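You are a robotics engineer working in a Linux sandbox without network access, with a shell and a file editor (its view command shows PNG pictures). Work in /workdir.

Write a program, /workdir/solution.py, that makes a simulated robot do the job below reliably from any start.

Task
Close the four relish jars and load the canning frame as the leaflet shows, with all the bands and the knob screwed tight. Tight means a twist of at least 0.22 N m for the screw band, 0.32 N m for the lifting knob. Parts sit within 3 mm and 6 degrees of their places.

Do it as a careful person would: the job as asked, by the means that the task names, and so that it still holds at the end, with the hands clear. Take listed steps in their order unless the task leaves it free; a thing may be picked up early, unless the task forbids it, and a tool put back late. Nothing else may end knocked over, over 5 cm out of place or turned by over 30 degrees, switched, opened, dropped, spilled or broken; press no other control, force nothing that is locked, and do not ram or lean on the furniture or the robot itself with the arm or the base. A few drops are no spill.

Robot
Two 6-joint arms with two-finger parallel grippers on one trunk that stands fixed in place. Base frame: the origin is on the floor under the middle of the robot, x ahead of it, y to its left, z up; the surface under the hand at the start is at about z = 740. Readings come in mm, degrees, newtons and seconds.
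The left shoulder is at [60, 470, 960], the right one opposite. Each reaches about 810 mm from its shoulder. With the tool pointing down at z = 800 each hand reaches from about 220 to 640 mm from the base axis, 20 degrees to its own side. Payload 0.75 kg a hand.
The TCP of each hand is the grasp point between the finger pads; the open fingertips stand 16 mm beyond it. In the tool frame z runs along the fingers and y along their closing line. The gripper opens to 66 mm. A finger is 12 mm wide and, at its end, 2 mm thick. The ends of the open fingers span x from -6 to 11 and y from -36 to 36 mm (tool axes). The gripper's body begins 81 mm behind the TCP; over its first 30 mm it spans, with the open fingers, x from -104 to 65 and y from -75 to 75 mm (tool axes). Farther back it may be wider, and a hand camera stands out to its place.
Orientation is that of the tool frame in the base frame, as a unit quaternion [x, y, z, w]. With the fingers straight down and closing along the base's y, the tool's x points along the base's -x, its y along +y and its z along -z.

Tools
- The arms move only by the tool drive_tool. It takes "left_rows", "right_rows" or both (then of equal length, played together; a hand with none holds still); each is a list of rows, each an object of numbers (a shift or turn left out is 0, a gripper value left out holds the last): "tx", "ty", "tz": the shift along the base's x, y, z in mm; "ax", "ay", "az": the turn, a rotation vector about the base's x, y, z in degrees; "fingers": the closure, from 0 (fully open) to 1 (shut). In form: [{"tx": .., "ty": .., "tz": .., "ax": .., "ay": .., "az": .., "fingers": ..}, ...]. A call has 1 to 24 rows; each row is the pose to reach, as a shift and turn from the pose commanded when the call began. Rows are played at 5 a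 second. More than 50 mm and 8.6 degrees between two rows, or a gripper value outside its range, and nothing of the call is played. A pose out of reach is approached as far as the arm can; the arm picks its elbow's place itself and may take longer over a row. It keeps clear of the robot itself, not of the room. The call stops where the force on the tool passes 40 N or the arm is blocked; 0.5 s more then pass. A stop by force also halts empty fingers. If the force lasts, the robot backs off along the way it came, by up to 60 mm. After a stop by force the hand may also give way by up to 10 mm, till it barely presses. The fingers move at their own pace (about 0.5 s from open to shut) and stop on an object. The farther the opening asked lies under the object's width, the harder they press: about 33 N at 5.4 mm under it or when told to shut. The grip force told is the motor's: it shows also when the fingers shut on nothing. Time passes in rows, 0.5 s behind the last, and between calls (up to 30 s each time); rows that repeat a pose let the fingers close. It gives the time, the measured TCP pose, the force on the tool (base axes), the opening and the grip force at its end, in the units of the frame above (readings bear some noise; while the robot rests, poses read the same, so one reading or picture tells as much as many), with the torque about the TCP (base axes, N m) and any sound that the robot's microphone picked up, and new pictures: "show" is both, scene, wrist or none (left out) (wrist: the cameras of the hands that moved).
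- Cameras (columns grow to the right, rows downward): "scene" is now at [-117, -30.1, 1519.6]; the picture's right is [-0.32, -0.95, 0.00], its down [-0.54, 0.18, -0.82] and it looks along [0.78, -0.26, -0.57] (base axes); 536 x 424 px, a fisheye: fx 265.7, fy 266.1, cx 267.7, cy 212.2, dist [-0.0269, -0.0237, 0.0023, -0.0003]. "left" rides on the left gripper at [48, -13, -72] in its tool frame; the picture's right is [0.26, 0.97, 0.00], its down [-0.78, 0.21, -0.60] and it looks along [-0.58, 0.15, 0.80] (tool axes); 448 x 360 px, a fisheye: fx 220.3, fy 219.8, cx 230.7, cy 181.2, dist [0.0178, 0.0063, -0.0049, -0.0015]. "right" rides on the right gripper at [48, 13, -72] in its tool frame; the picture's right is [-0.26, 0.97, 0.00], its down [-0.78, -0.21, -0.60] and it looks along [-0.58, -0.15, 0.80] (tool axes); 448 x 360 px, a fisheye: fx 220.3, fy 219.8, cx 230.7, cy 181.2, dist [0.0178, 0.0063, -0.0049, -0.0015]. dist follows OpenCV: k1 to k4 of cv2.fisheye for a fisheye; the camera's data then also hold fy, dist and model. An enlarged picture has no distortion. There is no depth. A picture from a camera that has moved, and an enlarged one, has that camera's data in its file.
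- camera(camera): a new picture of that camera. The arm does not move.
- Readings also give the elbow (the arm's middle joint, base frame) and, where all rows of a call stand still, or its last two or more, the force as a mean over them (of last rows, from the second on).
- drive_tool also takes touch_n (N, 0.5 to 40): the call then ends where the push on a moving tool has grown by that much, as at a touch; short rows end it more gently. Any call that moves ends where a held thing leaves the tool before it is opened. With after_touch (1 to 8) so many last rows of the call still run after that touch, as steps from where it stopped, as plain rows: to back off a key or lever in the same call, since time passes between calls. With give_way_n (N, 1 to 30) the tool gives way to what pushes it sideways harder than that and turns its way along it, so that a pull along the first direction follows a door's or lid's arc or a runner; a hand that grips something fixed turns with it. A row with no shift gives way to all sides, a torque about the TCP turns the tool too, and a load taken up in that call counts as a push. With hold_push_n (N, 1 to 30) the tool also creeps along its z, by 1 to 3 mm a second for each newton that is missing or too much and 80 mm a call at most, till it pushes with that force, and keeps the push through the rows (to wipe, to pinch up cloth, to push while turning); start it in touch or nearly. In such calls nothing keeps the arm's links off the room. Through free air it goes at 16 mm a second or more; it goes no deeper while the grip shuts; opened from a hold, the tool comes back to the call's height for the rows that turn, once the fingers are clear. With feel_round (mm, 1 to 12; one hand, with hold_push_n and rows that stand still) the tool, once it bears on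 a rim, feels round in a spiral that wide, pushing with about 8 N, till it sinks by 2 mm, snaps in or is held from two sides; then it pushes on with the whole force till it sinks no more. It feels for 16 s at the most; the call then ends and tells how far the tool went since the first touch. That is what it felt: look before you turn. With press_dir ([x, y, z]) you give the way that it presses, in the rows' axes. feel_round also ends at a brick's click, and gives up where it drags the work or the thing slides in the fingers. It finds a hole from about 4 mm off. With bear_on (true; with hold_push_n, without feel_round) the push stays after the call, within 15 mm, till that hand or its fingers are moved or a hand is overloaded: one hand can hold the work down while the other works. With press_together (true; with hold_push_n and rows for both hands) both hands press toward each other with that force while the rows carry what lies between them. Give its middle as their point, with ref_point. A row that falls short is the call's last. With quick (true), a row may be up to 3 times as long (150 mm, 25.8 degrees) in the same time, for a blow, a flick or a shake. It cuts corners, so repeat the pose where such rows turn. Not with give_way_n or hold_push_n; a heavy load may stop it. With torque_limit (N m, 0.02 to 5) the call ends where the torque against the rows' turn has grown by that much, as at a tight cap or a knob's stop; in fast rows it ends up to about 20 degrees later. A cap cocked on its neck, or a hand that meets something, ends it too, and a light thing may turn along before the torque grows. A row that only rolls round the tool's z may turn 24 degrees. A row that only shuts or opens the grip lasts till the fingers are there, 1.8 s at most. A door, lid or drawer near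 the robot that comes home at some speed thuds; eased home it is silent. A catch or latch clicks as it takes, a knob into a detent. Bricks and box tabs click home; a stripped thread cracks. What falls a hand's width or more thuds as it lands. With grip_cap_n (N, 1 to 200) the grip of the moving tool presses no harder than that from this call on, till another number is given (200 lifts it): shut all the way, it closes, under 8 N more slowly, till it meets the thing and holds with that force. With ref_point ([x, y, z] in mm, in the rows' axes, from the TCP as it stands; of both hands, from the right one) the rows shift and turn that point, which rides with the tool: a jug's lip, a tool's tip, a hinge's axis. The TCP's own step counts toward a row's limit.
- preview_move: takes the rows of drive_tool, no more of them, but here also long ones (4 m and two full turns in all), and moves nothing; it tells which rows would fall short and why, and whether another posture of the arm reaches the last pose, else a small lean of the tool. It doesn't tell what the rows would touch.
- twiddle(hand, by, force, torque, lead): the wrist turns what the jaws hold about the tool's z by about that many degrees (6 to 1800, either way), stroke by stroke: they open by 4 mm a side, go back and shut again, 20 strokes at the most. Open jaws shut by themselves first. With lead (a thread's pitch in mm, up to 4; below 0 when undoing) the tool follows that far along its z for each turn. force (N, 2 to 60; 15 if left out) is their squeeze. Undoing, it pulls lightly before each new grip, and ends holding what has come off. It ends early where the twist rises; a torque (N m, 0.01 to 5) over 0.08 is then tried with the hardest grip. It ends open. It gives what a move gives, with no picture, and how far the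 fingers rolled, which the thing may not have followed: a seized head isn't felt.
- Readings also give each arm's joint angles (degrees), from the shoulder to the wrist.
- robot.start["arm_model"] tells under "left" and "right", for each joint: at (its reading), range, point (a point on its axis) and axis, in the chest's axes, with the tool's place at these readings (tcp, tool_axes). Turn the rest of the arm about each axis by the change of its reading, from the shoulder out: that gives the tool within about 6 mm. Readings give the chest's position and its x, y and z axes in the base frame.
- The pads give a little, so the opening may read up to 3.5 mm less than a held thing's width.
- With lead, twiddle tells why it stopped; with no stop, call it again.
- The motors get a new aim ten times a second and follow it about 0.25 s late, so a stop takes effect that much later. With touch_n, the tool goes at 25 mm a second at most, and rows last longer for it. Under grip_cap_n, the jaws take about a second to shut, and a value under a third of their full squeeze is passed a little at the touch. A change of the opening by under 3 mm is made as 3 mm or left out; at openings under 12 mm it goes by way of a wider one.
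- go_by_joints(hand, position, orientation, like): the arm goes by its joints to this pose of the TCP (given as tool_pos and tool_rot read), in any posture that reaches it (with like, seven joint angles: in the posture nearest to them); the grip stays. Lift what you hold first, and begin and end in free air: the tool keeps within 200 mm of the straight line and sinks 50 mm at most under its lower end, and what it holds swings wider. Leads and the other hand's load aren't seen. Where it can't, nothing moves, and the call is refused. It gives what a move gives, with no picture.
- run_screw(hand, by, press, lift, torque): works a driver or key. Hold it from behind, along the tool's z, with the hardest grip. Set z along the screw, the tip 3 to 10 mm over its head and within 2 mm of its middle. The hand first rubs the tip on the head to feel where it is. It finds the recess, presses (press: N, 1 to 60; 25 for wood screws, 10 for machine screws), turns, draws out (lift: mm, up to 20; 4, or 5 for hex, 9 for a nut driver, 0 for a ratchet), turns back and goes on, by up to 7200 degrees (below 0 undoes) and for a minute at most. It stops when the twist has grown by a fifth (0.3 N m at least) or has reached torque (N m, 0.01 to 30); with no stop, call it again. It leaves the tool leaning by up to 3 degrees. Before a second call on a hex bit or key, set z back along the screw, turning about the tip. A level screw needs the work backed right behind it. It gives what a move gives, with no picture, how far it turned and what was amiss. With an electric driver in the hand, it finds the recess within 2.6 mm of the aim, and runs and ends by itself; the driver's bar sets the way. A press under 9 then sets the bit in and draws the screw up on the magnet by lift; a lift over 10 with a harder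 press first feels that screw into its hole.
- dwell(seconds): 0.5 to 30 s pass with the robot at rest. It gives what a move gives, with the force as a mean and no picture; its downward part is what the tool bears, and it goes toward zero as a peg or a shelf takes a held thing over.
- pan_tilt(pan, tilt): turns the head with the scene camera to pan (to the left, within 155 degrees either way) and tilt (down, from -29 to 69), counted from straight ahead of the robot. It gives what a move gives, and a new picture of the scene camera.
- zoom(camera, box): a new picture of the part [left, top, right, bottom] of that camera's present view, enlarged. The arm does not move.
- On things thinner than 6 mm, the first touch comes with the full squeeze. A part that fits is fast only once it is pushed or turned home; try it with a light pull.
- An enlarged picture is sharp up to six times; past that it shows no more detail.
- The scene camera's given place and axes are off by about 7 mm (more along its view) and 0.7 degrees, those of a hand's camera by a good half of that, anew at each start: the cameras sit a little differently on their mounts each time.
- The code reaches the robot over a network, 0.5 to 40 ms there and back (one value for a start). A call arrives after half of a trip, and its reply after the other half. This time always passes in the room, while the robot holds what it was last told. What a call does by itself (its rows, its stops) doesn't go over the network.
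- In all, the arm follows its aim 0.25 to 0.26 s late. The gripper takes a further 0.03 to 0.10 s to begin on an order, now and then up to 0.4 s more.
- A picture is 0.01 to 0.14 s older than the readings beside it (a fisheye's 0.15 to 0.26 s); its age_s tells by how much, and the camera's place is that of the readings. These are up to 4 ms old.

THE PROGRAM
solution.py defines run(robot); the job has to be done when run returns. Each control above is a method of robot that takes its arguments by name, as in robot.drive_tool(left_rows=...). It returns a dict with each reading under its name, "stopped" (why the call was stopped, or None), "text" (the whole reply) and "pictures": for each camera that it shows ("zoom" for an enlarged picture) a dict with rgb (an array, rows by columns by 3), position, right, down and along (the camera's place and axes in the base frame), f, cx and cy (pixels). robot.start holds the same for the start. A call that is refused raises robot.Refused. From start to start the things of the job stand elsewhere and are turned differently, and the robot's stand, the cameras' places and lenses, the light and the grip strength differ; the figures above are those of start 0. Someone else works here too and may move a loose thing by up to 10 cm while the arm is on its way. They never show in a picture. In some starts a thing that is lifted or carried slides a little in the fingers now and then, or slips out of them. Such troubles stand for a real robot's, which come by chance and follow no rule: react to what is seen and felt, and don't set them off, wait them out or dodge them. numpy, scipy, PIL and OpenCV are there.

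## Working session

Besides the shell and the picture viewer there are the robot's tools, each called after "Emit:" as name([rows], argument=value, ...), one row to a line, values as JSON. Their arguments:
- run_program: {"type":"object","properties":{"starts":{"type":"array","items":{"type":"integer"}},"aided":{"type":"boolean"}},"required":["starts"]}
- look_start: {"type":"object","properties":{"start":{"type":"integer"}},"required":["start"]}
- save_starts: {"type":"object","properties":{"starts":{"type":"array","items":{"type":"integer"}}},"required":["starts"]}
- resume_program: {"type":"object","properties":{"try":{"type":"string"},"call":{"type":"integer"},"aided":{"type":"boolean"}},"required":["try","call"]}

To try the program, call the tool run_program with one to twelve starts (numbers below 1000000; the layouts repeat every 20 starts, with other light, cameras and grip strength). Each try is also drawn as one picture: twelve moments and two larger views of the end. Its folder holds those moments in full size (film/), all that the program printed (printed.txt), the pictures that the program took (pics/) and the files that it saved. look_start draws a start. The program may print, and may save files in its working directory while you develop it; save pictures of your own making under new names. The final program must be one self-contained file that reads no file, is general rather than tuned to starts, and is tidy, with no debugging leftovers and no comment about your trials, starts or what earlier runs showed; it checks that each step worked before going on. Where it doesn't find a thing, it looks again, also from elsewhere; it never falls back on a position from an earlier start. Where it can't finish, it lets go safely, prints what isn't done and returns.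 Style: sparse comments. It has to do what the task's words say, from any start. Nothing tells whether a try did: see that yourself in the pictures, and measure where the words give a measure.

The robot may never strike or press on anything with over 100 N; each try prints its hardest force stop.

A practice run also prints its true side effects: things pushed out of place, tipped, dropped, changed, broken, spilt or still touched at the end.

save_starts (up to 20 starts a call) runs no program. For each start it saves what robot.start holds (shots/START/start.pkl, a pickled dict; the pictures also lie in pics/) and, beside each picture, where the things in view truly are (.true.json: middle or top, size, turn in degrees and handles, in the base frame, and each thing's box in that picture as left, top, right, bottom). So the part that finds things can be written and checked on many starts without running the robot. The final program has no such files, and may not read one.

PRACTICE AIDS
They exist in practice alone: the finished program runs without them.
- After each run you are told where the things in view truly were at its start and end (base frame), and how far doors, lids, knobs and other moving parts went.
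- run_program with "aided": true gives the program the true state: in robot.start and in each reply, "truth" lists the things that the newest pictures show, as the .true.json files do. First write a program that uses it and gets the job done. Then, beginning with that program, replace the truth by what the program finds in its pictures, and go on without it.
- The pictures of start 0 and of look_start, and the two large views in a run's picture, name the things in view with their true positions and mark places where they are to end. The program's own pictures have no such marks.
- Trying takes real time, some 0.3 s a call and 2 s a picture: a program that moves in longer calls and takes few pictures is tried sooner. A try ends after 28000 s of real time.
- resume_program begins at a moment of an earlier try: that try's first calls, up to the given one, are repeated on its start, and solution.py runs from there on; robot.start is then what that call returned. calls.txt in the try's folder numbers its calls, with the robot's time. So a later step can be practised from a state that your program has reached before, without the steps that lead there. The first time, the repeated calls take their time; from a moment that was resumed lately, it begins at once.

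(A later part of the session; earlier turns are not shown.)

```bash
cd /workdir && cat src/g_job.py
```

```text
# ---------------------------------------------------------------- the steps of the leaflet

ORDER = ("plate", "jar", "ring", "lid", "band", "cross", "knob")
LEVELS = {"plate": 6, "jar": 6, "ring": 78, "lid": 76, "band": 71.5, "cross": 90.5, "knob": 108.5}
BEARERS = {"plate": "base", "jar": "plate", "ring": "jar", "lid": "jar", "band": "jar", "cross": "base", "knob": "base"}
HOLES = PITCH * np.array([(1, 1), (1, -1), (-1, 1), (-1, -1)])
LOOKOUTS = [((-28, 0, 0), 0), ((-10, 40, 0), 20), ((-10, -40, 0), 20), ((0, 0, 0), 0), ((30, 0, 0), 20)]
STROKE = 160


def across(off):
    """The facings at which the fingers close about along this direction."""
    return [bearing(off) + turn + slant for turn in (90, -90) for slant in (0, 12, -12)]


class Job(Handler):
    def seat(self, kind, on, aside=(0, 0)):
        """Where the underside of a part belongs."""
        return apply(on.pose, (*aside, 0)) * (1, 1, 0) + (TABLE + LEVELS[kind]) * UP

    def bare_jar(self, kind):
        return next(jar for jar in self.of("jar") if all(p.on is not jar for p in self.of(kind)))

    def candidates(self, kind, near=None):
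        """The loose parts of a kind: fallen ones first, then the nearest to the frame or to this point."""
        near = self.one("base").at if near is None else near
        return sorted(self.loose(kind), key=lambda p: (not p.fallen, norm(p.at - near)))

    def place_of(self, part):
        if part.kind == "jar":
            nearest = lambda on: min((self.seat("jar", on, hole) for hole in HOLES), key=lambda p: norm(p - part.at))
            return (nearest(part.on) + nearest(part.on.on)) / 2
        return self.seat(part.kind, part.on)

    def attach(self, part, on, above=0.0):
        part.on, part.level, part.fallen = on, TABLE + LEVELS[part.kind] + above, False
        part.pose = upright(part.pose, part.level)

    def detach(self, part):
        """Counts a part as loose again, so that it is taken and placed anew."""
        part.on, part.level, part.fallen = None, part.at[2], True
        raise Trouble(f"the {part.kind} does not sit as it should")

    def sight_from(self, poses, sight):
        """Looks from one pose after another, till what is sought shows."""
        trouble = Trouble("there is no place to look from")
        for T in poses:
            self.travel(self.left, T)
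            try:
                return sight()
            except Trouble as unseen:
                trouble = unseen
        raise trouble

    def draw_near(self, T, sight):
        """Carries a jar up to the frame, and looks at both before lifting it over the edge."""
        arm, base = self.left, self.one("base")
        way = self.way_to(arm, T, arm.points())
        while way and np.abs((inv(base.pose) @ way[-1] @ arm.grip)[:2, 3]).max() < 122:
            way.pop()
        if len(way) > 2:
            arm.follow(way)
            self.check_grip(arm)
            with suppress(Trouble):
                sight(14, 5)

    def bring(self, seat, entry, sight, yaw=None, R=None):
        """Holds the part just over its seat, having seen both from aside and from there."""
        arm = self.left
        free = R is None
        if free:
            poses = placings(arm.grip, seat() + 5 * UP, yaw and yaw())
            _, k = self.best(arm, poses, hand_points(HOLDS[arm.held.kind].opening), slack=.5,
                             carry=Carry(arm.held, arm.grip, arm.pose))
            if k is None:
                raise Trouble(f"the {arm.held.kind} can't be placed as it is held")
            R = poses[k][:3, :3]

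        def pose(height):
            turn = yaw_of(frame(R=R) @ arm.grip)
            turn += wrap(yaw() - turn, 90) if yaw else 0
            if free:
                return standing(*seat() + height * UP, turn) @ inv(arm.grip)
            return frame(seat() + height * UP - R @ arm.grip[:3, 3], R)

        lookouts = [(R @ aside * (1, 1, 0), max(entry + 28, CRUISE - 15 - seat()[2]) + rise) for aside, rise in LOOKOUTS]
        if arm.held.kind == "jar":
            lookouts.insert(0, (np.zeros(3), entry + 22))
            self.draw_near(pose(entry + 22), sight)
        spots = (arm.drawn_in(frame(aside) @ pose(height)) for aside, height in lookouts)
        spots = (T for T in spots if self.passable(arm, [T], arm.points(), 8))
        self.sight_from(islice(spots, 3), lambda: (self.check_grip(arm), sight(14, 5)))
        over = pose(max(entry + 20, (arm.pose @ arm.grip)[2, 3] - seat()[2]))
        arm.follow(arm.path(arm.pose, over, 15) + arm.path(over, pose(entry + 13), 12))
        with suppress(Trouble):
            sight(0, 1)
        arm.move(pose(entry + 9), 5)
        return apply(pose(0), arm.tip)

    def insert(self, point, entry, spacing, bite=4.0):
        """Lowers the held part till it is in by so much; where it meets a rim, it tries the nearest spot that is left."""
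        arm, tried, drift = self.left, [], np.zeros(3)
        spots = sorted(square_grid(4 * spacing, spacing / 4), key=norm)
        for _ in range(20):
            spot = next(s for s in spots if all(norm(s - other) > .8 * spacing for other in tried))
            arm.settle(point + spot + (entry + (13 if tried else 6)) * UP, .35 * spacing, 4.5, 5)
            arm.lower(point + spot - drift + (entry - bite - 1) * UP, 2.5, 2.5)
            note("peck", arm.held.kind, spot[:2], arm.at - point, arm.force)
            tried.append((arm.at - point) * (1, 1, 0))
            if arm.at[2] < point[2] + entry - bite:
                return point + tried[-1]
            drift = np.clip(drift + .4 * (tried[-1] - spot), -2, 2)
            arm.move(up(arm.pose, 15), 6)
        raise Trouble(f"the {arm.held.kind} does not go in")

    def push_home(self, point, within=3.5):
        arm = self.left
        for attempt in range(6):
            arm.lower(point - 5 * UP, 3, 3)
            note("home", arm.held.kind, arm.at - point, arm.force)
            if arm.at[2] < point[2] + within:
                return arm.bear(1)
            arm.bear(7)
            arm.wiggle(3 + attempt)
        raise Trouble(f"the {arm.held.kind} does not go down")

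    def leave(self, on, height, above=0.0):
        arm, part = self.left, self.left.held
        self.release(arm)
        self.attach(part, on, above)
        arm.move(up(arm.pose, height), 10)

    def hover(self, point, opening, facings=FACINGS, x=3.0):
        """The easiest upright pose with the fingertips round a point."""
        poses = [frame(point - pointing(f) @ (x, 0, 16), pointing(f)) for f in facings]
        _, k = self.best(self.left, poses, hand_points(opening)[hand_points(opening)[:, 2] < 0])
        if k is None:
            raise Trouble("the frame is out of the left hand's reach")
        return poses[k]

    def compare(self, part, root, spread, radius=None):
        """Measures a part against what bears it, in one picture; tells whether it was seen."""
        arm, point = self.left, part.at + .6 * part.shape.height * UP
        view = arm.hide_fingers(arm.picture(point, radius or 1.5 * part.shape.radius + 10), arm.gap)
        turns = range(-42, 43, 7) if part.kind in SQUARE else [0]
        motions = [standing(*self.place_of(part), yaw_of(part.pose) + turn) @ inv(part.pose) for turn in turns]
        motions.append(frame(seek([view], self.stack(part), self.parts, 7)))
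        return self.likeliest(part, motions, lambda: self.measure([view], root, 2.5, freed=(part, spread)))

    def misfit(self, part, radius=None):
        """How far a part is off its place, and its axis; one that is not there is given up for lost."""
        for attempt in range(2):
            root = part.on if part.on.kind == "jar" else self.one("base")
            if self.compare(part, root, (3, 3, 3, 7, 7, 5), radius):
                off = part.at - self.place_of(part)
                note("sits", part.kind, off, part.pose[:2, 2] * 57.3)
                return off, part.pose[:3, 2]
            self.view_from_above(part, 60 + 60 * attempt)
            self.look_at_frame(self.left, 16)
        self.lose(part)
        raise Trouble(f"the {part.kind} is not on the {part.on.kind}")

    def askew(self, part):
        return wrap(yaw_of(part.pose) - yaw_of(part.on.pose) - 45 * (part.kind == "cross"), 90)

    def confirm(self, part, aside, rise, tilt, radius=None):
        off, _ = self.misfit(part, radius)
        if norm(off[:2]) > aside or off[2] > rise or tilt_of(part.pose) > tilt:
            self.detach(part)
        part.pose = upright(part.pose, part.level)

    def sight_frame(self, half, aside):
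        self.look_at_frame(self.left, half, aside)

    def sight_jar(self, jar):
        return lambda half, aside: self.look(self.left, jar, half, aside, jar.at + 78 * UP, 48)

    def sight_post(self, half, aside):
        base = self.one("base")
        self.look(self.left, base, half, aside, base.at + 95 * UP, 75)

    def place_plate(self):
        arm, base, plate = self.left, self.one("base"), self.candidates("plate")[0]
        if norm((plate.at - base.at)[:2]) > 150:
            self.drag(25)
        seat, yaw = lambda: self.seat("plate", base), lambda: yaw_of(base.pose)
        self.fetch([plate], seat, 0, yaw(), 50, 90)
        for _ in range(3):
            point = self.insert(self.bring(seat, 90, self.sight_frame, yaw), 86, 2.2, 10)
            self.push_home(point, 16)
            if arm.at[2] < point[2] + 6:
                return self.leave(base, 90)
        raise Trouble("the plate's legs stand on the rim")

    def check_plate(self, plate):
        self.confirm(plate, 3.5, 7, 5)
        note("plate yaw", self.askew(plate))
        if abs(self.askew(plate)) > 6:
            self.detach(plate)
        plate.on.pose = standing(*plate.on.at, yaw_of(plate.on.pose) + self.askew(plate))

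    def place_jar(self):
        arm, plate = self.left, self.one("plate")
        self.drag(40)
        holes = [h for h in HOLES if all(norm(jar.at - self.seat("jar", plate, h)) > 20 for jar in self.of("jar") if jar.on)]
        # Near holes first; of the last two the far one, so that no jar has to be lifted over another.
        hole = (max if len(holes) == 2 else min)(holes, key=lambda h: norm(self.seat("jar", plate, h) - arm.shoulder))
        jars = self.candidates("jar", np.array([self.top[0, 0] + 150, plate.at[1] + 100, TABLE]))
        seat = lambda: self.seat("jar", plate, hole)
        self.fetch(jars, seat, steepest=0 if norm((seat() - arm.shoulder)[:2]) < 570 else 35)
        point = self.bring(seat, 24, self.sight_frame)
        self.push_home(self.insert(point, 24, 2.0, 7))
        self.leave(plate, 60)

    def check_jar(self, jar):
        self.confirm(jar, 5, 6, 6, 75)

    def place_ring(self):
        """Hooks the ring's far side over the jar's lip and lets the near side down."""
        while self.drag(12):
            pass
        arm, jar = self.left, self.bare_jar("ring")
        seat = lambda: self.seat("ring", jar)
        self.fetch(self.candidates("ring"), seat, 10)
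        side = np.sign(arm.grip[1, 3])
        level = frame(arm.grip[:3, 3], pointing(0))
        poses = [T @ frame(R=rot((10 * side, 0, 0))) for T in placings(level, seat() + 15 * UP)]
        _, k = self.best(arm, poses, hand_points(14))
        if k is None:
            raise Trouble("the frame is out of the left hand's reach")
        R = poses[k][:3, :3]
        far = side * unit(R[:, 1] * (1, 1, 0))
        point = self.bring(lambda: seat() + 2 * far + 3.3 * UP, 6, self.sight_jar(jar), R=R)
        arm.settle(point + 12 * UP, .4, 4)
        arm.lower(point, 2, 2.5)
        note("ring down", arm.at - point, arm.force)
        arm.nudge(arm.steps_for(0, point - 3.5 * far - arm.at), 2)
        ring = arm.held
        self.release(arm, 14)
        self.attach(ring, jar)
        ring.pose = frame(seat())
        arm.move(up(arm.pose, 25), 8)

    def view_from_above(self, part, height=30):
        self.move_near(self.hover(part.at + (part.shape.height + height) * UP, 66, x=23), 66)

    def move_near(self, T, opening):
        """Goes to a pose over the frame; directly if that is close by and clear."""
        arm = self.left
        path = arm.path(arm.pose, T, 12)
        if not arm.parked and norm(T[:3, 3] - arm.pose[:3, 3]) < 70 and arm.passes(path) and all(
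                clearance(apply(X, hand_points(w)), self.parts, 4) > 3 for X in path for w in (round(arm.gap), opening)):
            arm.follow(path, fingers=1 - opening / 66)
        else:
            self.travel(arm, T, opening)

    def touch(self, point, opening, facings=FACINGS, x=3.0, stay=False):
        """Sets the fingertips down on something at about this point; tells how much higher that is."""
        arm = self.left
        self.move_near(up(self.hover(point, opening, facings, x), 16), opening)
        point = point - x * arm.pose[:3, 0]
        arm.settle(point + 14 * UP, .5, 4)
        arm.lower(point - 5 * UP, 2, 2.2)
        note("touch", arm.at - point, arm.force)
        height = arm.at[2] - point[2]
        if not stay:
            arm.move(up(arm.pose, 20), 8)
        return height

    def pinch(self, point, off, wide, narrow):
        """Closes the fingers evenly round a point, along the line on which something lies off it."""
        arm = self.left
        self.move_near(up(self.hover(point, wide, across(off)), 22), wide)
        point = point - 3 * arm.pose[:3, 0]
        arm.settle(point + 18 * UP, .4, 4)
        if arm.lower(point, 2.5, 2.2) or arm.at[2] < point[2] + 2:
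            arm.settle(point, .4, 4, 3)
            arm.set_fingers(narrow, 4)
            note("pinch", arm.at - point, arm.gap)
            arm.set_fingers(wide)
        arm.move(up(arm.pose, 24), 8)

    def check_ring(self, ring):
        jar = ring.on
        for _ in range(6):
            self.view_from_above(ring)
            off, axis = self.misfit(ring)
            if norm(off[:2]) < 1.0 and off[2] < 1.3 and norm(axis[:2]) < .04:
                return self.attach(ring, jar)
            if norm(off[:2]) > 9:
                break
            if norm(off[:2]) > 1.0:
                self.pinch(jar.at + 69 * UP, off, 60, 44)
            else:
                self.touch(jar.at + 76 * UP, 42, across(axis))
        self.detach(ring)

    def place_lid(self):
        arm, jar = self.left, self.bare_jar("lid")
        seat = lambda: self.seat("lid", jar)
        self.fetch(self.candidates("lid"), seat, 4, steepest=25)
        point = self.bring(seat, 6, self.sight_jar(jar))
        arm.settle(point + 10 * UP, .35, 2.5)
        arm.lower(point, 2.5, 2.5)
        note("lid down", arm.at - point, arm.force)
        arm.bear(1)
        self.leave(jar, 20)

    def check_lid(self, lid):
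        jar = lid.on
        for _ in range(4):
            self.view_from_above(lid)
            off, _ = self.misfit(lid)
            if norm(off[:2]) > 7:
                break
            if norm(off[:2]) > 2:
                self.pinch(self.place_of(lid) + 8 * UP, off, 62, 45)
            elif self.touch(self.place_of(lid) + 12 * UP, 24) < 1.8:
                return self.attach(lid, jar)
        self.detach(lid)

    def grip_to_turn(self, part):
        """Takes a band or the knob where it sits, with the wrist wound back."""
        arm, hold = self.left, HOLDS[part.kind]
        T = Grasp(bearing(part.at - arm.shoulder), 0, -STROKE).pose(part)
        self.move_near(up(T, 26), hold.opening - 3)
        (self.sight_jar(part.on) if part.kind == "band" else self.sight_post)(4, 2)
        point = apply(Grasp(0).pose(part), arm.tip) * (1, 1, 0) + (part.level + hold.height + hold.depth - 16) * UP
        arm.settle(point + 22 * UP, .5, 5)
        arm.lower(point, 3, 3)
        arm.set_fingers(0, 4)
        note("regrip", part.kind, arm.at - point, arm.gap, part.at[2] - part.level)
        if not hold.fits(arm.gap):
            raise Trouble(f"the fingers missed the {part.kind}")

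    def turn(self, part, press, limit, steps):
        """Turns what the fingers hold as far as the wrist goes, or till the twist passes a limit."""
        arm = self.left
        arm.bear(press)
        top = arm.at[2]
        for _ in range(steps):
            arm.load(press * UP, .6, 2 * STROKE / steps)
            note("turn", part.kind, arm.at - part.at, arm.force, arm.twist)
            if arm.twist > limit:
                break
        part.level = max(part.level - max(0.0, top - arm.at[2]), TABLE + LEVELS[part.kind])

    def let_go(self, part):
        arm = self.left
        arm.bear(0)
        arm.set_fingers(HOLDS[part.kind].opening - 3)
        part.pose = upright(part.pose, part.level)
        arm.move(up(arm.pose, 24), 8)

    def place_band(self):
        arm, jar = self.left, self.bare_jar("band")
        seat = lambda: self.seat("band", jar)
        self.fetch(self.candidates("band"), seat, 6, steepest=25)
        point = self.insert(self.bring(seat, 16.5, self.sight_jar(jar)), 16.5, 1.4)
        for radius in 3, 4, 5:
            arm.lower(point, 2.5, 2.5)
            note("band down", arm.at - point, arm.force)
            if arm.at[2] < point[2] + 6.5:
                break
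            arm.bear(7)
            arm.wiggle(radius)
        arm.bear(1)
        self.leave(jar, 24, np.clip(arm.at[2] - point[2], 5, 12))

    def twist_band(self, band, side):
        """Turns the band by the fingertips on its top, pressing the jar down and against its hole so that it holds."""
        arm, twists = self.left, [0.0] * 3
        try:
            for k in range(20):
                x, y = arm.pose[:3, :2].T
                arm.load(31.5 * UP + (k > 1) * (7 * side * y + x * np.clip(arm.force @ x, -5, 5)), .6, 3.5 * (k > 3), .5)
                lever = (band.at - arm.at) / 1e3
                twists.append(arm.twist - max(0, np.cross(lever, arm.force)[2]))
                note("twist", lever * 1e3, arm.force, twists[-1])
                if np.mean(twists[-3:]) > .32 or norm(lever[:2]) > .008:
                    break
        except Trouble:
            arm.relax()
        arm.bear(1)
        arm.move(up(arm.pose, 20), 8)
        return max(np.convolve(twists, np.ones(3) / 3))

    def centre_jar(self, band):
        jar = band.on
        for _ in range(3):
            self.view_from_above(band)
            self.compare(jar, jar.on.on, (3, 3, .02, .02, .02, .1), 85)
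            off = jar.at - self.place_of(jar)
            note("centre", off, judge())
            if norm(off[:2]) < 1.2:
                return
            self.pinch(band.at - off * (1, 1, 0) + 7 * UP, off, 64, 48)
            self.shift(jar, frame(-off * (1, 1, 0)))

    def check_band(self, band):
        arm, jar, best = self.left, band.on, 0.0
        for attempt in range(8):
            for _ in range(0 if best > .15 else 2 if band.level > TABLE + LEVELS["band"] + 3 else 1):
                self.grip_to_turn(band)
                self.turn(band, 12, .2, 4)
                self.let_go(band)
            self.view_from_above(band)
            self.sight_jar(jar)(4, 2)
            height = self.touch(self.place_of(band) + 19 * UP, 45, [bearing(band.at - arm.shoulder) + 20], 1.5, True)
            self.attach(band, jar, max(0.0, height))
            if height > 2.5:
                arm.move(up(arm.pose, 20), 8)
                continue
            best = max(best, self.twist_band(band, (-1) ** attempt))
            note("tight", best)
            if best > max(.26, .3 - .01 * attempt):
                self.attach(band, jar)
                return self.centre_jar(band)
        raise Trouble("a band does not get tight")

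    def place_cross(self):
        base = self.one("base")
        seat, yaw = lambda: self.seat("cross", base), lambda: yaw_of(base.pose) + 45
        self.fetch(self.candidates("cross"), seat, 0, yaw(), 10)
        point = self.bring(seat, 27.5, self.sight_post, yaw)
        self.push_home(self.insert(point, 27.5, 2.8, 8))
        self.leave(base, 50)

    def check_cross(self, cross):
        self.confirm(cross, 3, 4, 5)
        note("cross yaw", self.askew(cross))
        if abs(self.askew(cross)) > 3.5:
            self.detach(cross)

    def place_knob(self):
        """Starts the knob on its thread, and lets go only once it holds against a light pull."""
        arm, base = self.left, self.one("base")
        seat = lambda: self.seat("knob", base)
        knob = self.fetch(self.candidates("knob"), seat, 10)
        for peck in [np.zeros(3)] + [heading(a) for a in range(0, 360, 60)]:
            point = self.bring(seat, 9.5, self.sight_post, R=pointing(bearing(base.at - arm.shoulder), 0, -STROKE))
            arm.settle(point + 1.3 * peck + 14 * UP, .3, 2.5)
            note("checkpoint", "knob")
            arm.lower(point + 1.3 * peck, 2, 2.5)
            note("knob down", arm.at - point, arm.force)
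            self.turn(knob, 6, .4, 4)
            if arm.held_down():
                arm.bear(0)
                self.leave(base, 24, 4)
                knob.pose = frame(seat() + 4 * UP)
                return
        raise Trouble("the knob does not take the thread")

    def check_knob(self, knob):
        arm = self.left
        for _ in range(12):
            self.grip_to_turn(knob)
            self.turn(knob, 12, .4, 8)
            twist = arm.twist
            if twist > .4:
                arm.load(12 * UP, .6, 8)
                twist = arm.twist
            note("tight", twist, knob.level - TABLE)
            self.let_go(knob)
            if twist > .4:
                return
        raise Trouble("the knob does not get tight")

    def free_hand(self, arm):
        """Sets down what a hand holds, on a free spot or else just below; what it has dropped counts as lost."""
        if arm.parked:
            return
        arm.relax()
        if arm.held and arm.gap > 1.5:
            with suppress(Trouble):
                self.set_down(arm)
        if arm.held:
            part, arm.held.pose = arm.held, arm.pose @ arm.grip
            if arm.gap > 1.5:
                with suppress(Trouble):
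                    arm.lower(arm.at * (1, 1, 0) + TABLE * UP, 3, 2.5)
                self.release(arm)
            arm.held, part.fallen = None, True
            self.lose(part)
        elif arm.squeeze > 5:
            arm.set_fingers(min(66, arm.gap + 12))

    def retrieve(self, kind, near=None):
        """Hunts for a part; one that has landed in its place counts as put there, and is checked in its turn."""
        part = self.hunt(kind, near)
        for on in self.of(BEARERS.get(kind)) if part else ():
            vacant, part.on = kind == "jar" or all(p.on is not on for p in self.of(kind)), on
            off = part.at - self.place_of(part)
            if vacant and norm(off[:2]) < 6 and off[2] < 11 and tilt_of(part.pose) < 10:
                return self.attach(part, on, max(0.0, off[2]) * (kind in ("band", "knob")))
            part.on = None

    def recover(self):
        """Frees the hands, and looks at the table afresh."""
        for arm in self.arms:
            self.free_hand(arm)
        self.survey([kind for kind in self.COUNTS if not any(p.fallen and p.kind == kind for p in self.lost)])
        lost, self.lost = self.lost, []
        for part in lost:
            if len(self.of(part.kind)) < self.COUNTS[part.kind]:
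                self.retrieve(part.kind, part.middle)
        if any(ring.on for ring in self.of("ring")):
            self.drag(30)

    def get_bearings(self, tilt):
        for arm in self.arms:
            self.park(arm)
        self.parts.clear()
        self.head.face_table(tilt)
        tiles = self.survey(("jar", "band", "knob", "ring", "lid"))
        self.calibrate(tiles)
        self.take_stock(tiles)
        self.calibrate(tiles + self.look_round(self.right) + self.look_round(self.left))
        self.survey()
        for arm in self.arms:
            self.feel_table(arm)

    def begin(self):
        for tilt in 50, 44, 56:
            with suppress(Trouble):
                return self.get_bearings(tilt)
        raise Trouble("the table could not be made out")

    def missing(self):
        """How many parts of each kind are not yet in place, in the leaflet's order."""
        counts = {kind: self.COUNTS[kind] - sum(p.done for p in self.of(kind)) for kind in ORDER}
        return {kind: count for kind, count in counts.items() if count > 0}

    def search(self, kind):
        """Looks for a part with the head, in the frame and in any posture, and with the hands' cameras."""
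        count = len(self.of(kind))
        for look in self.survey, lambda: self.retrieve(kind, self.one("base").at), lambda: self.search_by_hand(kind):
            look()
            if len(self.of(kind)) > count:
                return
        self.decoys.clear()
        raise Trouble(f"a {kind} is missing")

    def advance(self, kind):
        part = next((p for p in self.of(kind) if p.on and not p.done), None)
        if part:
            getattr(self, f"check_{kind}")(part)
            part.done, self.unrest = True, 0
            note("checkpoint", kind + str(sum(p.done for p in self.of(kind))))
        elif self.loose(kind):
            getattr(self, f"place_{kind}")()
        else:
            self.search(kind)

    def work(self):
        setbacks, upset = Counter(), False
        while self.missing():
            kind = next(iter(self.missing()))
            try:
                if upset:
                    self.recover()
                upset = False
                self.advance(kind)
            except Trouble as trouble:
                note("trouble", trouble)
                setbacks[kind], self.unrest, upset = setbacks[kind] + 1, self.unrest + 1, True
                if setbacks[kind] > 12:
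                    raise

    def finish(self):
        """Lets go of anything that is still held, and takes both hands away."""
        for arm in self.arms:
            with suppress(Trouble):
                self.free_hand(arm)
            with suppress(Trouble):
                self.park(arm)


def run(robot):
    job = Job(robot)
    try:
        job.begin()
        job.work()
    except Trouble as trouble:
        print(f"Stopped: {trouble}.")
    finally:
        job.finish()
    undone = ", ".join(f"{count} x {kind}" for kind, count in job.missing().items())
    print(f"Not in place or not tight: {undone}." if undone else "The frame is loaded; bands and knob are tight.")
```

```bash
cd /workdir && cat src/d_arm.py
```

```text
# ---------------------------------------------------------------- the arms

class Trouble(Exception):
    """A step did not come out as it should."""


class Arm:
    """One arm: its true kinematics, and moves that allow for sag and friction in the joints."""
    JOINTS = [0, 1, 3, 4, 5, 6]
    FRICTION = np.array([.14, 1.15, .35, .15, .2, .2])
    STIFFNESS = np.array([40, 55, 55, 6, 12, 6])
    FINGERTIPS = frame((0, 0, 16))
    FINGER = np.array([(-2.8, -.7, 16.8), (9.3, -.7, 16.8), (9.3, 1.2, 16.8), (-2.8, 1.2, 16.8),
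                       (-28, 2, -55), (29, 2, -45), (26, 24, -45), (-28, 26, -55)])

    def __init__(self, robot, side):
        self.robot, self.side = robot, side
        self.sign = 1 if side == "left" else -1
        model, chest = robot.start["arm_model"][side], np.array(robot.start["chest position"])
        self.q_model = np.array(model["at"])[self.JOINTS]
        self.pivots = np.array(model["point"])[self.JOINTS] + chest
        self.axes = unit(np.array(model["axis"])[self.JOINTS])
        self.tool = frame(model["tcp"] + chest, Rotation.from_matrix(np.array(model["tool_axes"]).T).as_matrix())
        self.shoulder = chest + (60, 470 * self.sign, 0)
        self.errors = np.zeros(15)
        self.read(robot.start)
        self.command, self.sense = self.reading, np.zeros(6)
        self.lens = View(robot.start["pictures"][side])
        self.mount = inv(self.reading) @ self.lens.pose
        self.grey, self.held, self.grip, self.parked = None, None, None, False
        self.expected, self.spread = np.zeros(15), np.r_[[2.5] * 6, 3, 3, 2, 4, 4, 4, .45, .45, .45]

    def chain(self, q):
        """The tool's pose at these joint angles, and its change per degree of each."""
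        T, axes, points = np.eye(4), [], []
        for turn, axis, point in zip(q - self.q_model, self.axes, self.pivots):
            turn = rot(axis * turn)
            axes.append(T[:3, :3] @ axis), points.append(apply(T, point))
            T = T @ frame(point - turn @ point, turn)
        T = T @ self.tool
        return T, np.c_[np.radians(np.cross(axes, T[:3, 3] - points)), axes].T

    def solve(self, T, q):
        for _ in range(40):
            now, slope = self.chain(q)
            miss = offset(T, now)
            if np.abs(miss).max() < 2e-3:
                return q
            step = np.linalg.solve(slope.T @ slope + 1e-4 * np.eye(6), slope.T @ miss)
            q = q + step * min(1, 12 / np.abs(step).max())
        raise Trouble("a pose is out of reach")

    def read(self, reply):
        value = lambda name: reply[f"{self.side}_{name}"]
        self.reading = frame(value("tool_pos"), Rotation.from_quat(value("tool_rot")).as_matrix())
        self.q = self.solve(self.reading, np.array(value("joint angles"))[self.JOINTS])
        self.gap, self.squeeze = value("finger_gap"), value("finger_force")
        self.force, self.moment = np.array(value("wrist_force")), np.array(value("moment"))
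        self.pose = self.true_pose(self.q, self.errors)

    def true_pose(self, q, errors):
        return frame(errors[6:9]) @ self.chain(q + errors[:6])[0]

    def camera(self, q, mount, errors):
        slip = nudged(self.FINGERTIPS, errors[9:]) @ inv(self.FINGERTIPS)
        return self.true_pose(q, errors) @ slip @ mount

    def picture(self, point=None, radius=0.0):
        """The hand camera's whole view, or an enlargement of what lies round a point."""
        if point is None:
            picture = self.robot.camera(camera=self.side)["pictures"][self.side]
        else:
            self.lens.pose = self.camera(self.q, self.mount, self.errors)
            picture = self.robot.zoom(camera=self.side, box=self.lens.box(point, radius))["pictures"]["zoom"]
        view = View(picture, self.grey)
        view.owner, view.q, view.mount = self, self.q, inv(self.reading) @ view.pose
        view.pose = self.camera(view.q, view.mount, self.errors)
        return view

    def hide_fingers(self, view, gap):
        hand = self.true_pose(view.q, self.errors)
        for side in (1, -1):
            view.hide(apply(hand, (self.FINGER + (0, gap / 2, 0)) * (1, side, 1)))
        return view

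    def find_fingers(self, views):
        """Learns how the camera sits on the hand from where the open fingers show."""
        for view in views:
            view.rgb = view.rgb.mean(2, keepdims=True).repeat(3, 2) / np.float32(np.percentile(view.rgb, 75))
            view.pose = inv(self.FINGERTIPS) @ view.mount
        fingers = Part("fingers", np.eye(4), finger_shape(66))
        for half, step, width in ((15, 1.5, 5), (3, .75, 2.5)):
            shifts = np.vstack([square_grid(half, step) + z * UP for z in np.arange(-half, half + .1, step)])
            scores = sum(Outline(view, fingers).scores(shifts, width) for view in views)
            fingers.pose = frame(fingers.at + shifts[scores.argmax()])
        outlines, _ = fit(views, {fingers: (np.eye(4), (5, 5, 5, .05, .05, .05))}, spans=(5, 4, 3, 3, 2, 2))
        note("fingers", -fingers.at, [round(o.support(), 2) for o in outlines])
        if outlines and max(o.support() for o in outlines) > .45:
            self.errors[9:12] = self.expected[9:12] = -fingers.at
            self.spread[9:12] = .4, .4, .5

    def joints_for(self, T, near):
        return self.solve(frame(-self.errors[6:9]) @ T, near + self.errors[:6]) - self.errors[:6]

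    @property
    def tip(self):
        """The point that fine moves steer: the underside of what is held, or else between the fingertips."""
        return apply(self.grip, (0, 0, 29 * (self.held.kind == "plate"))) if self.held else self.FINGERTIPS[:3, 3]

    @property
    def at(self):
        return apply(self.pose, self.tip)

    def points(self, opening=None):
        hand = hand_points(round(self.gap if opening is None else opening))
        return np.vstack([hand, apply(self.grip, BULKS[self.held.kind].points)]) if self.held else hand

    @property
    def q_command(self):
        return self.solve(self.command, self.q)

    def sag(self, T):
        return np.array([0, .0028 * norm((T[:3, 3] - self.shoulder)[:2]), .4, 0, 0, 0])

    def call(self, name, **arguments):
        try:
            reply = getattr(self.robot, name)(**arguments)
        except self.robot.Refused as refusal:
            raise Trouble(str(refusal))
        self.read(reply)
        return reply

    def jump(self, T):
        """Goes by the joints through free air; this also tells the commanded pose exactly."""
        self.call("go_by_joints", hand=self.side, position=T[:3, 3].tolist(),
                  orientation=Rotation.from_matrix(T[:3, :3]).as_quat().tolist())
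        self.command, self.sense = T, np.zeros(6)

    def drive(self, commands, fingers=None, **options):
        """Plays commanded poses, one a row."""
        poses = []
        for T in commands:
            last = poses[-1] if poses else self.command
            rolls_only = norm((inv(last) @ T - np.eye(4))[:3, 2:]) < 1e-4
            poses += line(last, T, 48, 23.5 if rolls_only else 8.4)
        for first in range(0, len(poses), 24):
            rows = [dict(zip(("tx", "ty", "tz", "ax", "ay", "az"), offset(T, self.command).tolist()))
                    for T in poses[first:first + 24]]
            if fingers is not None:
                rows[0]["fingers"] = float(fingers)
            reply = self.call("drive_tool", **{f"{self.side}_rows": rows}, **options)
            if reply["stopped"] or "out of reach" in reply["text"]:
                self.command, self.sense = self.reading, np.zeros(6)
                raise Trouble(reply["stopped"] or "a pose is out of reach")
            self.command = poses[first:first + 24][-1]
        return reply

    def follow(self, path, rest=1, **options):
        """Leads the true tool along these poses, each joint being pulled just past its friction."""
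        q, commands = self.q, []
        for T in path:
            q, before = self.joints_for(T, q), q
            self.sense = np.where(np.abs(q - before) > .02, np.sign(q - before), self.sense)
            commands.append(self.chain(q - self.sag(T) + self.FRICTION * self.sense)[0])
        return self.drive(commands + commands[-1:] * rest, **options)

    def angles(self, T):
        """The elbow-up posture for a pose: bearing, upper arm, elbow and the three wrist angles; and the stretch."""
        wrist = apply(T, (0, 0, -200)) - self.shoulder
        stretch, rise = norm(wrist), np.arctan2(norm(wrist[:2]), wrist[2])
        upper, fore = (np.arccos(np.clip((stretch ** 2 + a * a - b * b) / (2 * stretch * a), -1, 1))
                       for a, b in ((305.8, 300), (300, 305.8)))
        M = pointing(bearing(wrist), 180 - np.degrees(rise + fore)).T @ T[:3, :3]
        swing = np.arctan2(M[1, 2], M[0, 2])
        spin = np.arctan2(M[2, 1], -M[2, 0])
        bent = np.degrees([rise - upper, upper + fore, swing, np.arccos(np.clip(M[2, 2], -1, 1)), spin])
        return np.r_[bearing(wrist), bent], stretch

    def strain(self, T, slack=0):
        """How awkward a pose is; infinite where the arm can't work, or with slack, can't pass."""
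        (_, _, _, swing, pitch, spin), stretch = self.angles(T)
        pitch, spin = pitch - self.errors[4], spin + self.sign * self.errors[5]
        if not (230 < stretch < 584 + 11 * slack and abs(swing) < 75 + 35 * slack and 14 - 6 * slack < pitch < 115
                and abs(spin) < 164 + 8 * slack):
            return np.inf
        return (swing / 55) ** 2 + (spin / 150) ** 2 + max(0, 30 - pitch) ** 2 / 150 + max(0, stretch - 560) ** 2 / 400

    def drawn_in(self, T):
        """The pose, moved toward the shoulder as far as is needed to reach it."""
        wrist = apply(T, (0, 0, -200)) - self.shoulder
        excess = norm(wrist[:2]) - np.sqrt(max(590 ** 2 - wrist[2] ** 2, 1))
        return frame(-max(0, excess) * unit(wrist * (1, 1, 0))) @ T

    def path(self, start, end, pace):
        """A straight line on which a level load stays level; it turns the way round that the wrist allows."""
        turn = frame(R=end[:3, :3] @ start[:3, :3].T)
        tilt = rotvec(rot((0, 0, -yaw_of(turn))) @ turn[:3, :3])
        shift, paths = end[:3, 3] - start[:3, 3], []
        for yaw in yaw_of(turn), yaw_of(turn) - np.copysign(360, yaw_of(turn)):
            n = int(max(1, np.ceil(norm(shift) / pace), np.ceil(np.hypot(yaw, norm(tilt)) / 7.5)))
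            turned = lambda t: rot((0, 0, t * yaw)) @ rot(t * tilt) @ start[:3, :3]
            paths.append([self.drawn_in(frame(start[:3, 3] + t * shift, turned(t))) for t in np.arange(1, n + 1) / n])
            if n < 3 or self.passes(paths[-1]):
                return paths[-1]
        return paths[0]

    def passes(self, path):
        """Whether each pose is within reach, and the wrist need not roll through its stop between two."""
        if any(self.strain(T, 1) == np.inf for T in path):
            return False
        return len(path) < 2 or np.abs(np.diff([self.angles(T)[0][5] for T in path])).max() < 200

    def move(self, T, pace=25.0, **options):
        return self.follow(self.path(self.pose, T, pace), **options)

    def nudge(self, step, rows=1, **options):
        """Turns the joints by this much; those that are not to turn are eased so that they do not creep."""
        sense = np.sign(step) * (np.abs(step) > .02)
        q = self.q_command + .8 * self.FRICTION * (sense - self.sense)
        self.sense = sense
        return self.drive([self.chain(q + step * k / rows)[0] for k in range(1, rows + 1)], **options)

    def steps_for(self, down, aside):
        """The joint turns for a small move: the whole arm for its height, waist and wrist for its place."""
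        slope = self.chain(self.q)[1]
        step = np.linalg.solve(slope.T @ slope + 1e-3 * np.eye(6), slope.T @ [0, 0, -down, 0, 0, 0])
        step[[0, 4]] += np.linalg.solve(slope[:2, [0, 4]], aside[:2])
        return step

    def settle(self, point, within=.4, height=2.0, tries=8):
        """Corrects the place of a tool that is nearly there."""
        for _ in range(tries):
            miss = point - self.at
            if norm(miss[:2]) < within and abs(miss[2]) < height:
                break
            self.nudge(self.steps_for(-.7 * miss[2] * (abs(miss[2]) > height), .8 * miss))
        return norm((point - self.at)[:2])

    def lower(self, point, pace=3.0, press=4.0):
        """Goes down to a point in short corrected steps; tells whether it got there or bears on something."""
        behind = 0.0
        while self.at[2] > point[2] + .4:
            before, miss = self.at[2], point - self.at
            down = min(max(pace, -miss[2] / 2.5), -miss[2])
            self.nudge(self.steps_for(down, .7 * miss), rows=1 + int(down / 5))
            sunk = before - self.at[2]
            behind = max(0.0, behind + down - 1.5 * sunk)
            if behind > press and self.force[2] > 4.5 or behind > 18:
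                return False
        return True

    def load(self, force, gain=.8, roll=0.0, level=0.0):
        """Comes nearer to feeling this force, by giving each joint its share of what is lacking.

        With level, the hand also gives way to tipping moments, so that both fingertips bear alike."""
        lack = self.force - force
        lack *= gain * min(1, 14 / max(norm(lack), 1))
        tipping = (self.moment * 1e3 - np.cross(self.at - self.pose[:3, 3], self.force)) * (1, 1, 0)
        step = self.chain(self.q)[1].T @ np.r_[lack * (.6, .6, 1), level * np.radians(tipping)] / self.STIFFNESS
        self.drive([self.chain(self.q_command + step)[0] @ frame(R=rot((0, 0, roll)))])

    @property
    def twist(self):
        """The torque against a clockwise turn."""
        return float(-self.moment @ self.reading[:3, 2])

    def bear(self, newtons, tries=8):
        """Presses straight down with this force."""
        for _ in range(tries):
            if abs(self.force[2] - newtons) < 2.5 and norm(self.force[:2]) < 5:
                break
            self.load(newtons * UP)

    def held_down(self):
        """Whether what the fingers hold withstands a light pull."""
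        start = self.at[2]
        for _ in range(5):
            self.load(-10 * UP)
            note("pull", self.at[2] - start, self.force)
            if self.at[2] > start + 4.5:
                return False
        return True

    def wiggle(self, radius):
        self.drive([frame(radius * heading(a)) @ self.command for a in range(0, 720, 45)] + [self.command])

    def set_fingers(self, opening, rows=3, **options):
        self.nudge(np.zeros(6), rows, fingers=np.clip(1 - opening / 66, 0, 1), **options)

    def relax(self):
        """Takes all load off the joints where they stand, and the wrist off its stop."""
        q = self.q - self.sag(self.pose)
        self.jump(self.chain(np.r_[q[:5], np.clip(q[5], -166, 166)])[0])
```

```bash
cd /workdir && cat tmp/tw.py; cat final.py; cat mk.sh; cat dev/devlib.py; ls runs | tail -30
```

```text
exec(open('dev/load.py').read())
import re
for run in sys.argv[1:]:
    F=stream(f'runs/{run}/fits.pkl'); TRC=stream(f'runs/{run}/trace.pkl'); print(run)
    segs=[]; cur=[]
    for t in TRC:
        if 'twist_band' in t['stack']: cur.append(t)
        elif cur: segs.append(cur); cur=[]
    tight=[l.split()[2] for l in open(f'runs/{run}/log.txt') if '] tight' in l]
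    for s,tt in zip(segs,tight):
        L=[t for t in s if t['stack'][t['stack'].index('twist_band')+1]=='load']; at=L[0]['at']
        a=[r for r in F if r['n']<s[0]['n']][-1]; b=[r for r in F if r['n']>s[-1]['n']][0]
        def g(r,k):
            c=[t for t in r['truth'] if KIND[t['name']]==k and (k=='base' or norm((np.array(t['centre'])-at)[:2])<20)]
            return c[0] if c else None
        o=''
        for k in('band','jar','base'):
            x,y=g(a,k),g(b,k)
            o+=f" {k} "+(f"{wrap(y['yaw']-x['yaw']):4.0f} d{norm((np.array(y['centre'])-x['centre'])[:2]):.0f}" if x and y else '   ?   ')
        roll=wrap(yaw_of(L[-1]['pose'])-yaw_of(L[0]['pose'])); 
        rel=g(b,'band') and g(b,'jar') and wrap(g(b,'band')['yaw']-g(b,'jar')['yaw'])
        print(f"  {s[0]['n']} tight {tt} n{len(L)} roll {roll:.0f} tip moved {norm((L[-1]['at']-at)[:2]):.1f} |{o} rel {rel} N {np.mean([t['force'][2] for t in L[5:]]):.0f}")
"""Builds solution.py from src without the development notes."""
import glob,re,ast,sys
text=''.join(open(f).read() for f in sorted(glob.glob('src/[a-g]_*.py')))
lines=text.split('\n'); tree=ast.parse(text); drop=set()
for n in ast.walk(tree):
    if isinstance(n,ast.Expr) and isinstance(n.value,ast.Call) and getattr(n.value.func,'id','')=='note':
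        drop|=set(range(n.lineno-1,n.end_lineno))
text='\n'.join(l for k,l in enumerate(lines) if k not in drop)
text=text.replace('except Trouble as trouble:\n                setbacks','except Trouble:\n                setbacks')
text=re.sub(r'\n{2,}(# -{20})',r'\n\n\n\1',text)
assert 'note(' not in text and 'judge' not in text.replace('judged','')
ast.parse(text); open(sys.argv[1] if len(sys.argv)>1 else 'solution.py','w').write(text)
print(len(text.split('\n')),'lines; longest',max(map(len,text.split('\n'))))
#!/bin/bash
# mk.sh "python overrides | dev file names" [RUN TAG]
cd /workdir
cat src/[a-g]_*.py dev/devlib.py dev/inject.py > solution.py
if [ -n "$2" ]; then f=$(ls runs/$2*/ck/$3.pkl); echo "BLOB='$(base64 -w0 $f)'" >> solution.py; python -c "import pickle;print('$f call',pickle.load(open('$f','rb'))['n'])"; fi
w=${1%% *}; if [ -f "dev/$w.py" ]; then cat dev/$w.py >> solution.py; echo "${1#$w}" | sed 's/^ //' >> solution.py; else echo "$1" >> solution.py; fi
python -m py_compile solution.py


import pickle, os, time, base64, traceback
np.set_printoptions(precision=1,suppress=True,linewidth=200)
KIND={'canning frame base':'base','jar spacer plate':'plate','corn relish jar':'jar','sealing ring':'ring','jar lid':'lid','hold-down cross':'cross','screw band':'band','lifting knob':'knob'}
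class Spy:
    def __init__(s,r): s.r=r; s.n=0; s.start=r.start; s.Refused=r.Refused; s.last=r.start; s.truth=r.start.get('truth'); s.clock=0
    def __getattr__(s,name):
        f=getattr(s.r,name)
        def g(**k):
            rep=f(**k); s.n+=1; s.last=rep; s.clock=rep.get('clock',s.clock)
            if rep.get('truth'): s.truth=rep['truth']
            if rep.get('stopped') or rep.get('sound'): log('STOP',rep.get('stopped'),rep.get('sound'))
            return rep
        return g
G={'troubles':0,'max':3,'stop':None}
class Halt(Exception): pass
def log(*a):
    with open('log.txt','a') as f: print(f'[{G["spy"].n}]',*[round(x,2) if isinstance(x,float) else x for x in a],file=f)
def tr(kind,at):
    c=[t for t in G['spy'].truth or [] if KIND.get(t['name'])==kind]
    return min(c,key=lambda t:norm(t['centre'][:2]-at[:2])) if c else None
def err(p):
    t=tr(p.kind,p.middle)
    if not t or norm(t['centre'][:2]-p.middle[:2])>45+90*(p.kind=='base'): return ''
    return f"err {apply(p.pose,(0,0,p.shape.height/2))-t['centre']} tilt {tilt_of(p.pose):.0f}/{t['tilt']}"+(f" yaw {wrap(yaw_of(p.pose)-t['yaw']-45*(p.kind=='cross'),90):.1f}" if p.kind in SQUARE else '')
def draw(view,outlines,name):
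    im=np.clip(view.rgb*110,0,255).astype(np.uint8)[...,::-1].copy()
    im[view.clear==0]=im[view.clear==0]//4*3+np.uint8([30,0,30])
    for o in outlines:
        if not len(o) or o.view is not view: continue
        P,uv,n,g=o.project(); _,_,off,cl=o.measure(4)
        for p,f,c in zip(uv,off,cl):
            cv2.circle(im,(int(p[0]*16),int(p[1]*16)),14,(0,255,0) if abs(f)<1.5 and c>.3 else (255,0,255),-1,cv2.LINE_AA,4)
    cv2.putText(im,f'{G["spy"].n} {name}',(4,14),0,.5,(0,255,255),1)
    os.makedirs('dbg',exist_ok=True); cv2.imwrite(f'dbg/{G["spy"].n:04d}_{name}.jpg',im,[cv2.IMWRITE_JPEG_QUALITY,88])
def note(tag,*a):
    if tag in('measure','grip'):
        part,loose,O,views,share=a
        if len(views)>1 or views[0].q is None: return
        draw(views[0],O,f'{tag}_{part.kind}'); h=views[0].owner.held
        log(tag,part.kind,f'{share:.2f}',offset(part.pose,loose[part][0])[[0,1,2,5]],err(part),*(['| held',f'{agreement(O,[h]):.2f}',offset(h.pose,loose[h][0])[:3],err(h)] if h in loose and tag!='grip' else []),*([inv(views[0].owner.pose)[:3]@part.pose[:,3]] if tag=='grip' else []))
    elif tag=='hunt':
        kind,spot,share,part,views=a; log('HUNT',kind,spot,share,*([part.at,f'tilt {tilt_of(part.pose):.0f}',err(part)] if part else []))
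        for k,v in enumerate(views): draw(v,[Outline(v,part,G['job'].parts)] if part else [],f'hunt{k}')
    elif tag=='checkpoint':
        checkpoint(G['job'],a[0])
        if a[0]==G['stop']: raise Halt()
    elif tag=='trouble':
        log('TROUBLE',a[0],[f'{f.name}' for f in traceback.extract_tb(a[0].__traceback__)][2:]); G['troubles']+=1; print(G['spy'].n,'trouble',a[0])
        if G['troubles']>=G['max']: raise Halt()
    else: log(tag,*a)
def checkpoint(b,tag):
    def plain(o): return {k:v for k,v in o.__dict__.items() if k not in('lens','held','robot','shape','on','bulk')}
    ix=lambda p: b.parts.index(p) if p in b.parts else None
    d=dict(arms=[plain(a) for a in b.arms],held=[ix(a.held) for a in b.arms],head=plain(b.head),job={k:v for k,v in b.__dict__.items() if k not in('robot','left','right','arms','head','parts','lost','decoys','dice') and not callable(v)},
           parts=[plain(p) for p in b.parts],leaflet=[p.bulk.boxes[-1][:,1] for p in b.of('rails')],on=[ix(p.on) for p in b.parts],n=b.robot.n,lens=[{**o.lens.__dict__,'rgb':None,'clear':None} for o in (b.left,b.right,b.head)])
    os.makedirs('ck',exist_ok=True); pickle.dump(d,open(f'ck/{tag}.pkl','wb')); log('CHECKPOINT',tag,f'clock {b.robot.clock} real {time.time()-G["t0"]:.0f}'); G['last']=tag
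    if tag[:4] in('band','cros','knob','end'): log('JUDGE',judge())
def restore(robot,d):
    b=Job.__new__(Job); b.robot=robot; robot.n=d['n']; b.unrest=0; b.__dict__.update(d['job']); b.lost=[]; b.decoys=[]; b.dice=np.random.default_rng(0)
    def new(c,x): o=c.__new__(c); o.__dict__.update(x); return o
    b.left,b.right=b.arms=tuple(new(Arm,x) for x in d['arms']); b.head=new(Head,d['head']); b.parts=[new(Part,{**Part(x['kind'],None).__dict__,**x}) for x in d['parts']]
    for e in d.get('leaflet',[]): b.one('rails').bulk=furniture(*e)
    for p,k in zip(b.parts,d['on']): p.on=None if k is None else b.parts[k]
    for o,l in zip((b.left,b.right,b.head),d['lens']): o.robot=robot; o.lens=new(View,l)
    for a,h in zip(b.arms,d['held']): a.held=None if h is None else b.parts[h]
    return b
_call=Arm.call
def traced(s,name,**k):
    rep=_call(s,name,**k); st=[f.name for f in traceback.extract_stack()[:-1]]; st=st[st.index('run')+1:] if 'run' in st else st
    G['pending']=(s,dict(n=s.robot.n,side=s.side,stack=st,clock=rep['clock'],q=s.q,raw=np.array(rep[s.side+'_joint angles'])[s.JOINTS],reading=s.reading,command=s.command,pose=s.pose,at=s.at,force=s.force,moment=s.moment,gap=s.gap,squeeze=s.squeeze,sense=s.sense,held=s.held and s.held.kind,sag=s.sag(s.pose),text=rep['text'].split('\n')[0][:0]+str(rep['stopped'] or rep['text'][-200:]).replace('\n',' ') if rep['stopped'] or 'out of reach' in rep['text'] else ''))
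    return rep
_drive=Arm.drive
def drive(s,*a,**k):
    try: return _drive(s,*a,**k)
    finally:
        if G.get('pending'):
            d=G.pop('pending')[1]; d['qc']=s.q_command
            with open('trace.pkl','ab') as f: pickle.dump(d,f)
            if d['text']: log('TEXT',d['text'])
Arm.call,Arm.drive=traced,drive
BLOB=None
def go(job): job.work(); job.survey()
def run(robot):
    robot=G['spy']=Spy(robot); G['t0']=time.time()
    if G.get('lottery'): lottery(robot)
    job=G['job']=restore(robot,pickle.loads(base64.b64decode(BLOB))) if BLOB else Job(robot)
    try:
        if not BLOB:
            job.begin()
            for p in job.parts: log(p.kind,p.at,err(p))
            log('leaflet',job.one('rails').bulk.boxes[-1][:,1]); note('checkpoint','begun')
        go(job)
    except Halt: pass
    except Exception: log(traceback.format_exc()); print(traceback.format_exc()[-300:])
    print('last',G.get('last'),'real',round(time.time()-G['t0'])); checkpoint(job,'end')
def judge():
    T=G['spy'].truth or []; by=lambda k:[t for t in T if KIND.get(t['name'])==k]; c=lambda t:np.array(t['centre'],float); out=[]
    for ref in ('base','plate'):
        if by(ref):
            B=standing(*c(by(ref)[0]),by(ref)[0]['yaw']); rel=[apply(inv(B),c(j)) for j in by('jar')]
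            out.append(f"jars/{ref} "+' '.join(f"{norm(np.abs(r[:2])-41):.1f}" for r in rel if norm(r[:2])<70))
    if by('base'):
        b=by('base')[0]
        for k in ('plate','cross','knob'):
            for t in by(k):
                if norm((c(t)-c(b))[:2])<30: out.append(f"{k} {norm((c(t)-c(b))[:2]):.1f} z{c(t)[2]:.1f} t{t['tilt']} y{wrap(t['yaw']-b['yaw'],90):.0f}")
    for k in ('ring','lid','band'):
        s=[f"{norm((c(t)-c(j))[:2]):.1f}/z{c(t)[2]:.1f}/t{t['tilt']}"+(f"/a{wrap(t['yaw']-j['yaw']):.0f}" if k=='band' else '') for j in by('jar') for t in by(k) if norm((c(t)-c(j))[:2])<20]
        if s: out.append(k+' '+' '.join(s))
    return ' | '.join(out)
import zlib
_vinit=View.__init__
def vinit(s,picture,grey=None): _vinit(s,picture,grey); s.crc=zlib.crc32(np.ascontiguousarray(picture['rgb']).tobytes()); s.grey=grey
View.__init__=vinit
_fit=fit
def fit(views,loose,others=(),spans=(8,6,4,3,2,2)):
    if len(views)==1 and getattr(views[0],'q',None) is not None and all(isinstance(p,Part) and p.kind!='fingers' for p in loose):
        v=views[0]; P=list(loose)+[p for p in others if p not in loose]
        with open('fits.pkl','ab') as f: pickle.dump(dict(n=G['spy'].n,stack=[x.name for x in traceback.extract_stack()[-7:-1]],crc=v.crc,grey=v.grey,pose=v.pose,mask=zlib.compress(v.clear.tobytes()),spans=spans,
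            parts=[(p.kind,p.pose,p.level,P.index(p.on) if p.on in P else None) for p in P],loose=list(loose.values()),held=P.index(v.owner.held) if v.owner.held in P else None,tool=v.owner.pose,gap=v.owner.gap,
            truth=[{k:t[k] for k in('name','centre','yaw','tilt')} for t in G['spy'].truth or [] if t['name'] in KIND]),f)
    return _fit(views,loose,others,spans)
076_start130
076_start135
076_start137
076_start138
077_start122
078_start128
079_start140
079_start141
079_start142
079_start143
079_start145
079_start146
079_start149
079_start151
079_start152
079_start153
079_start156
079_start159
080_start160
080_start161
080_start162
080_start163
080_start164
080_start165
080_start167
080_start168
080_start169
080_start172
080_start177
080_start179
```

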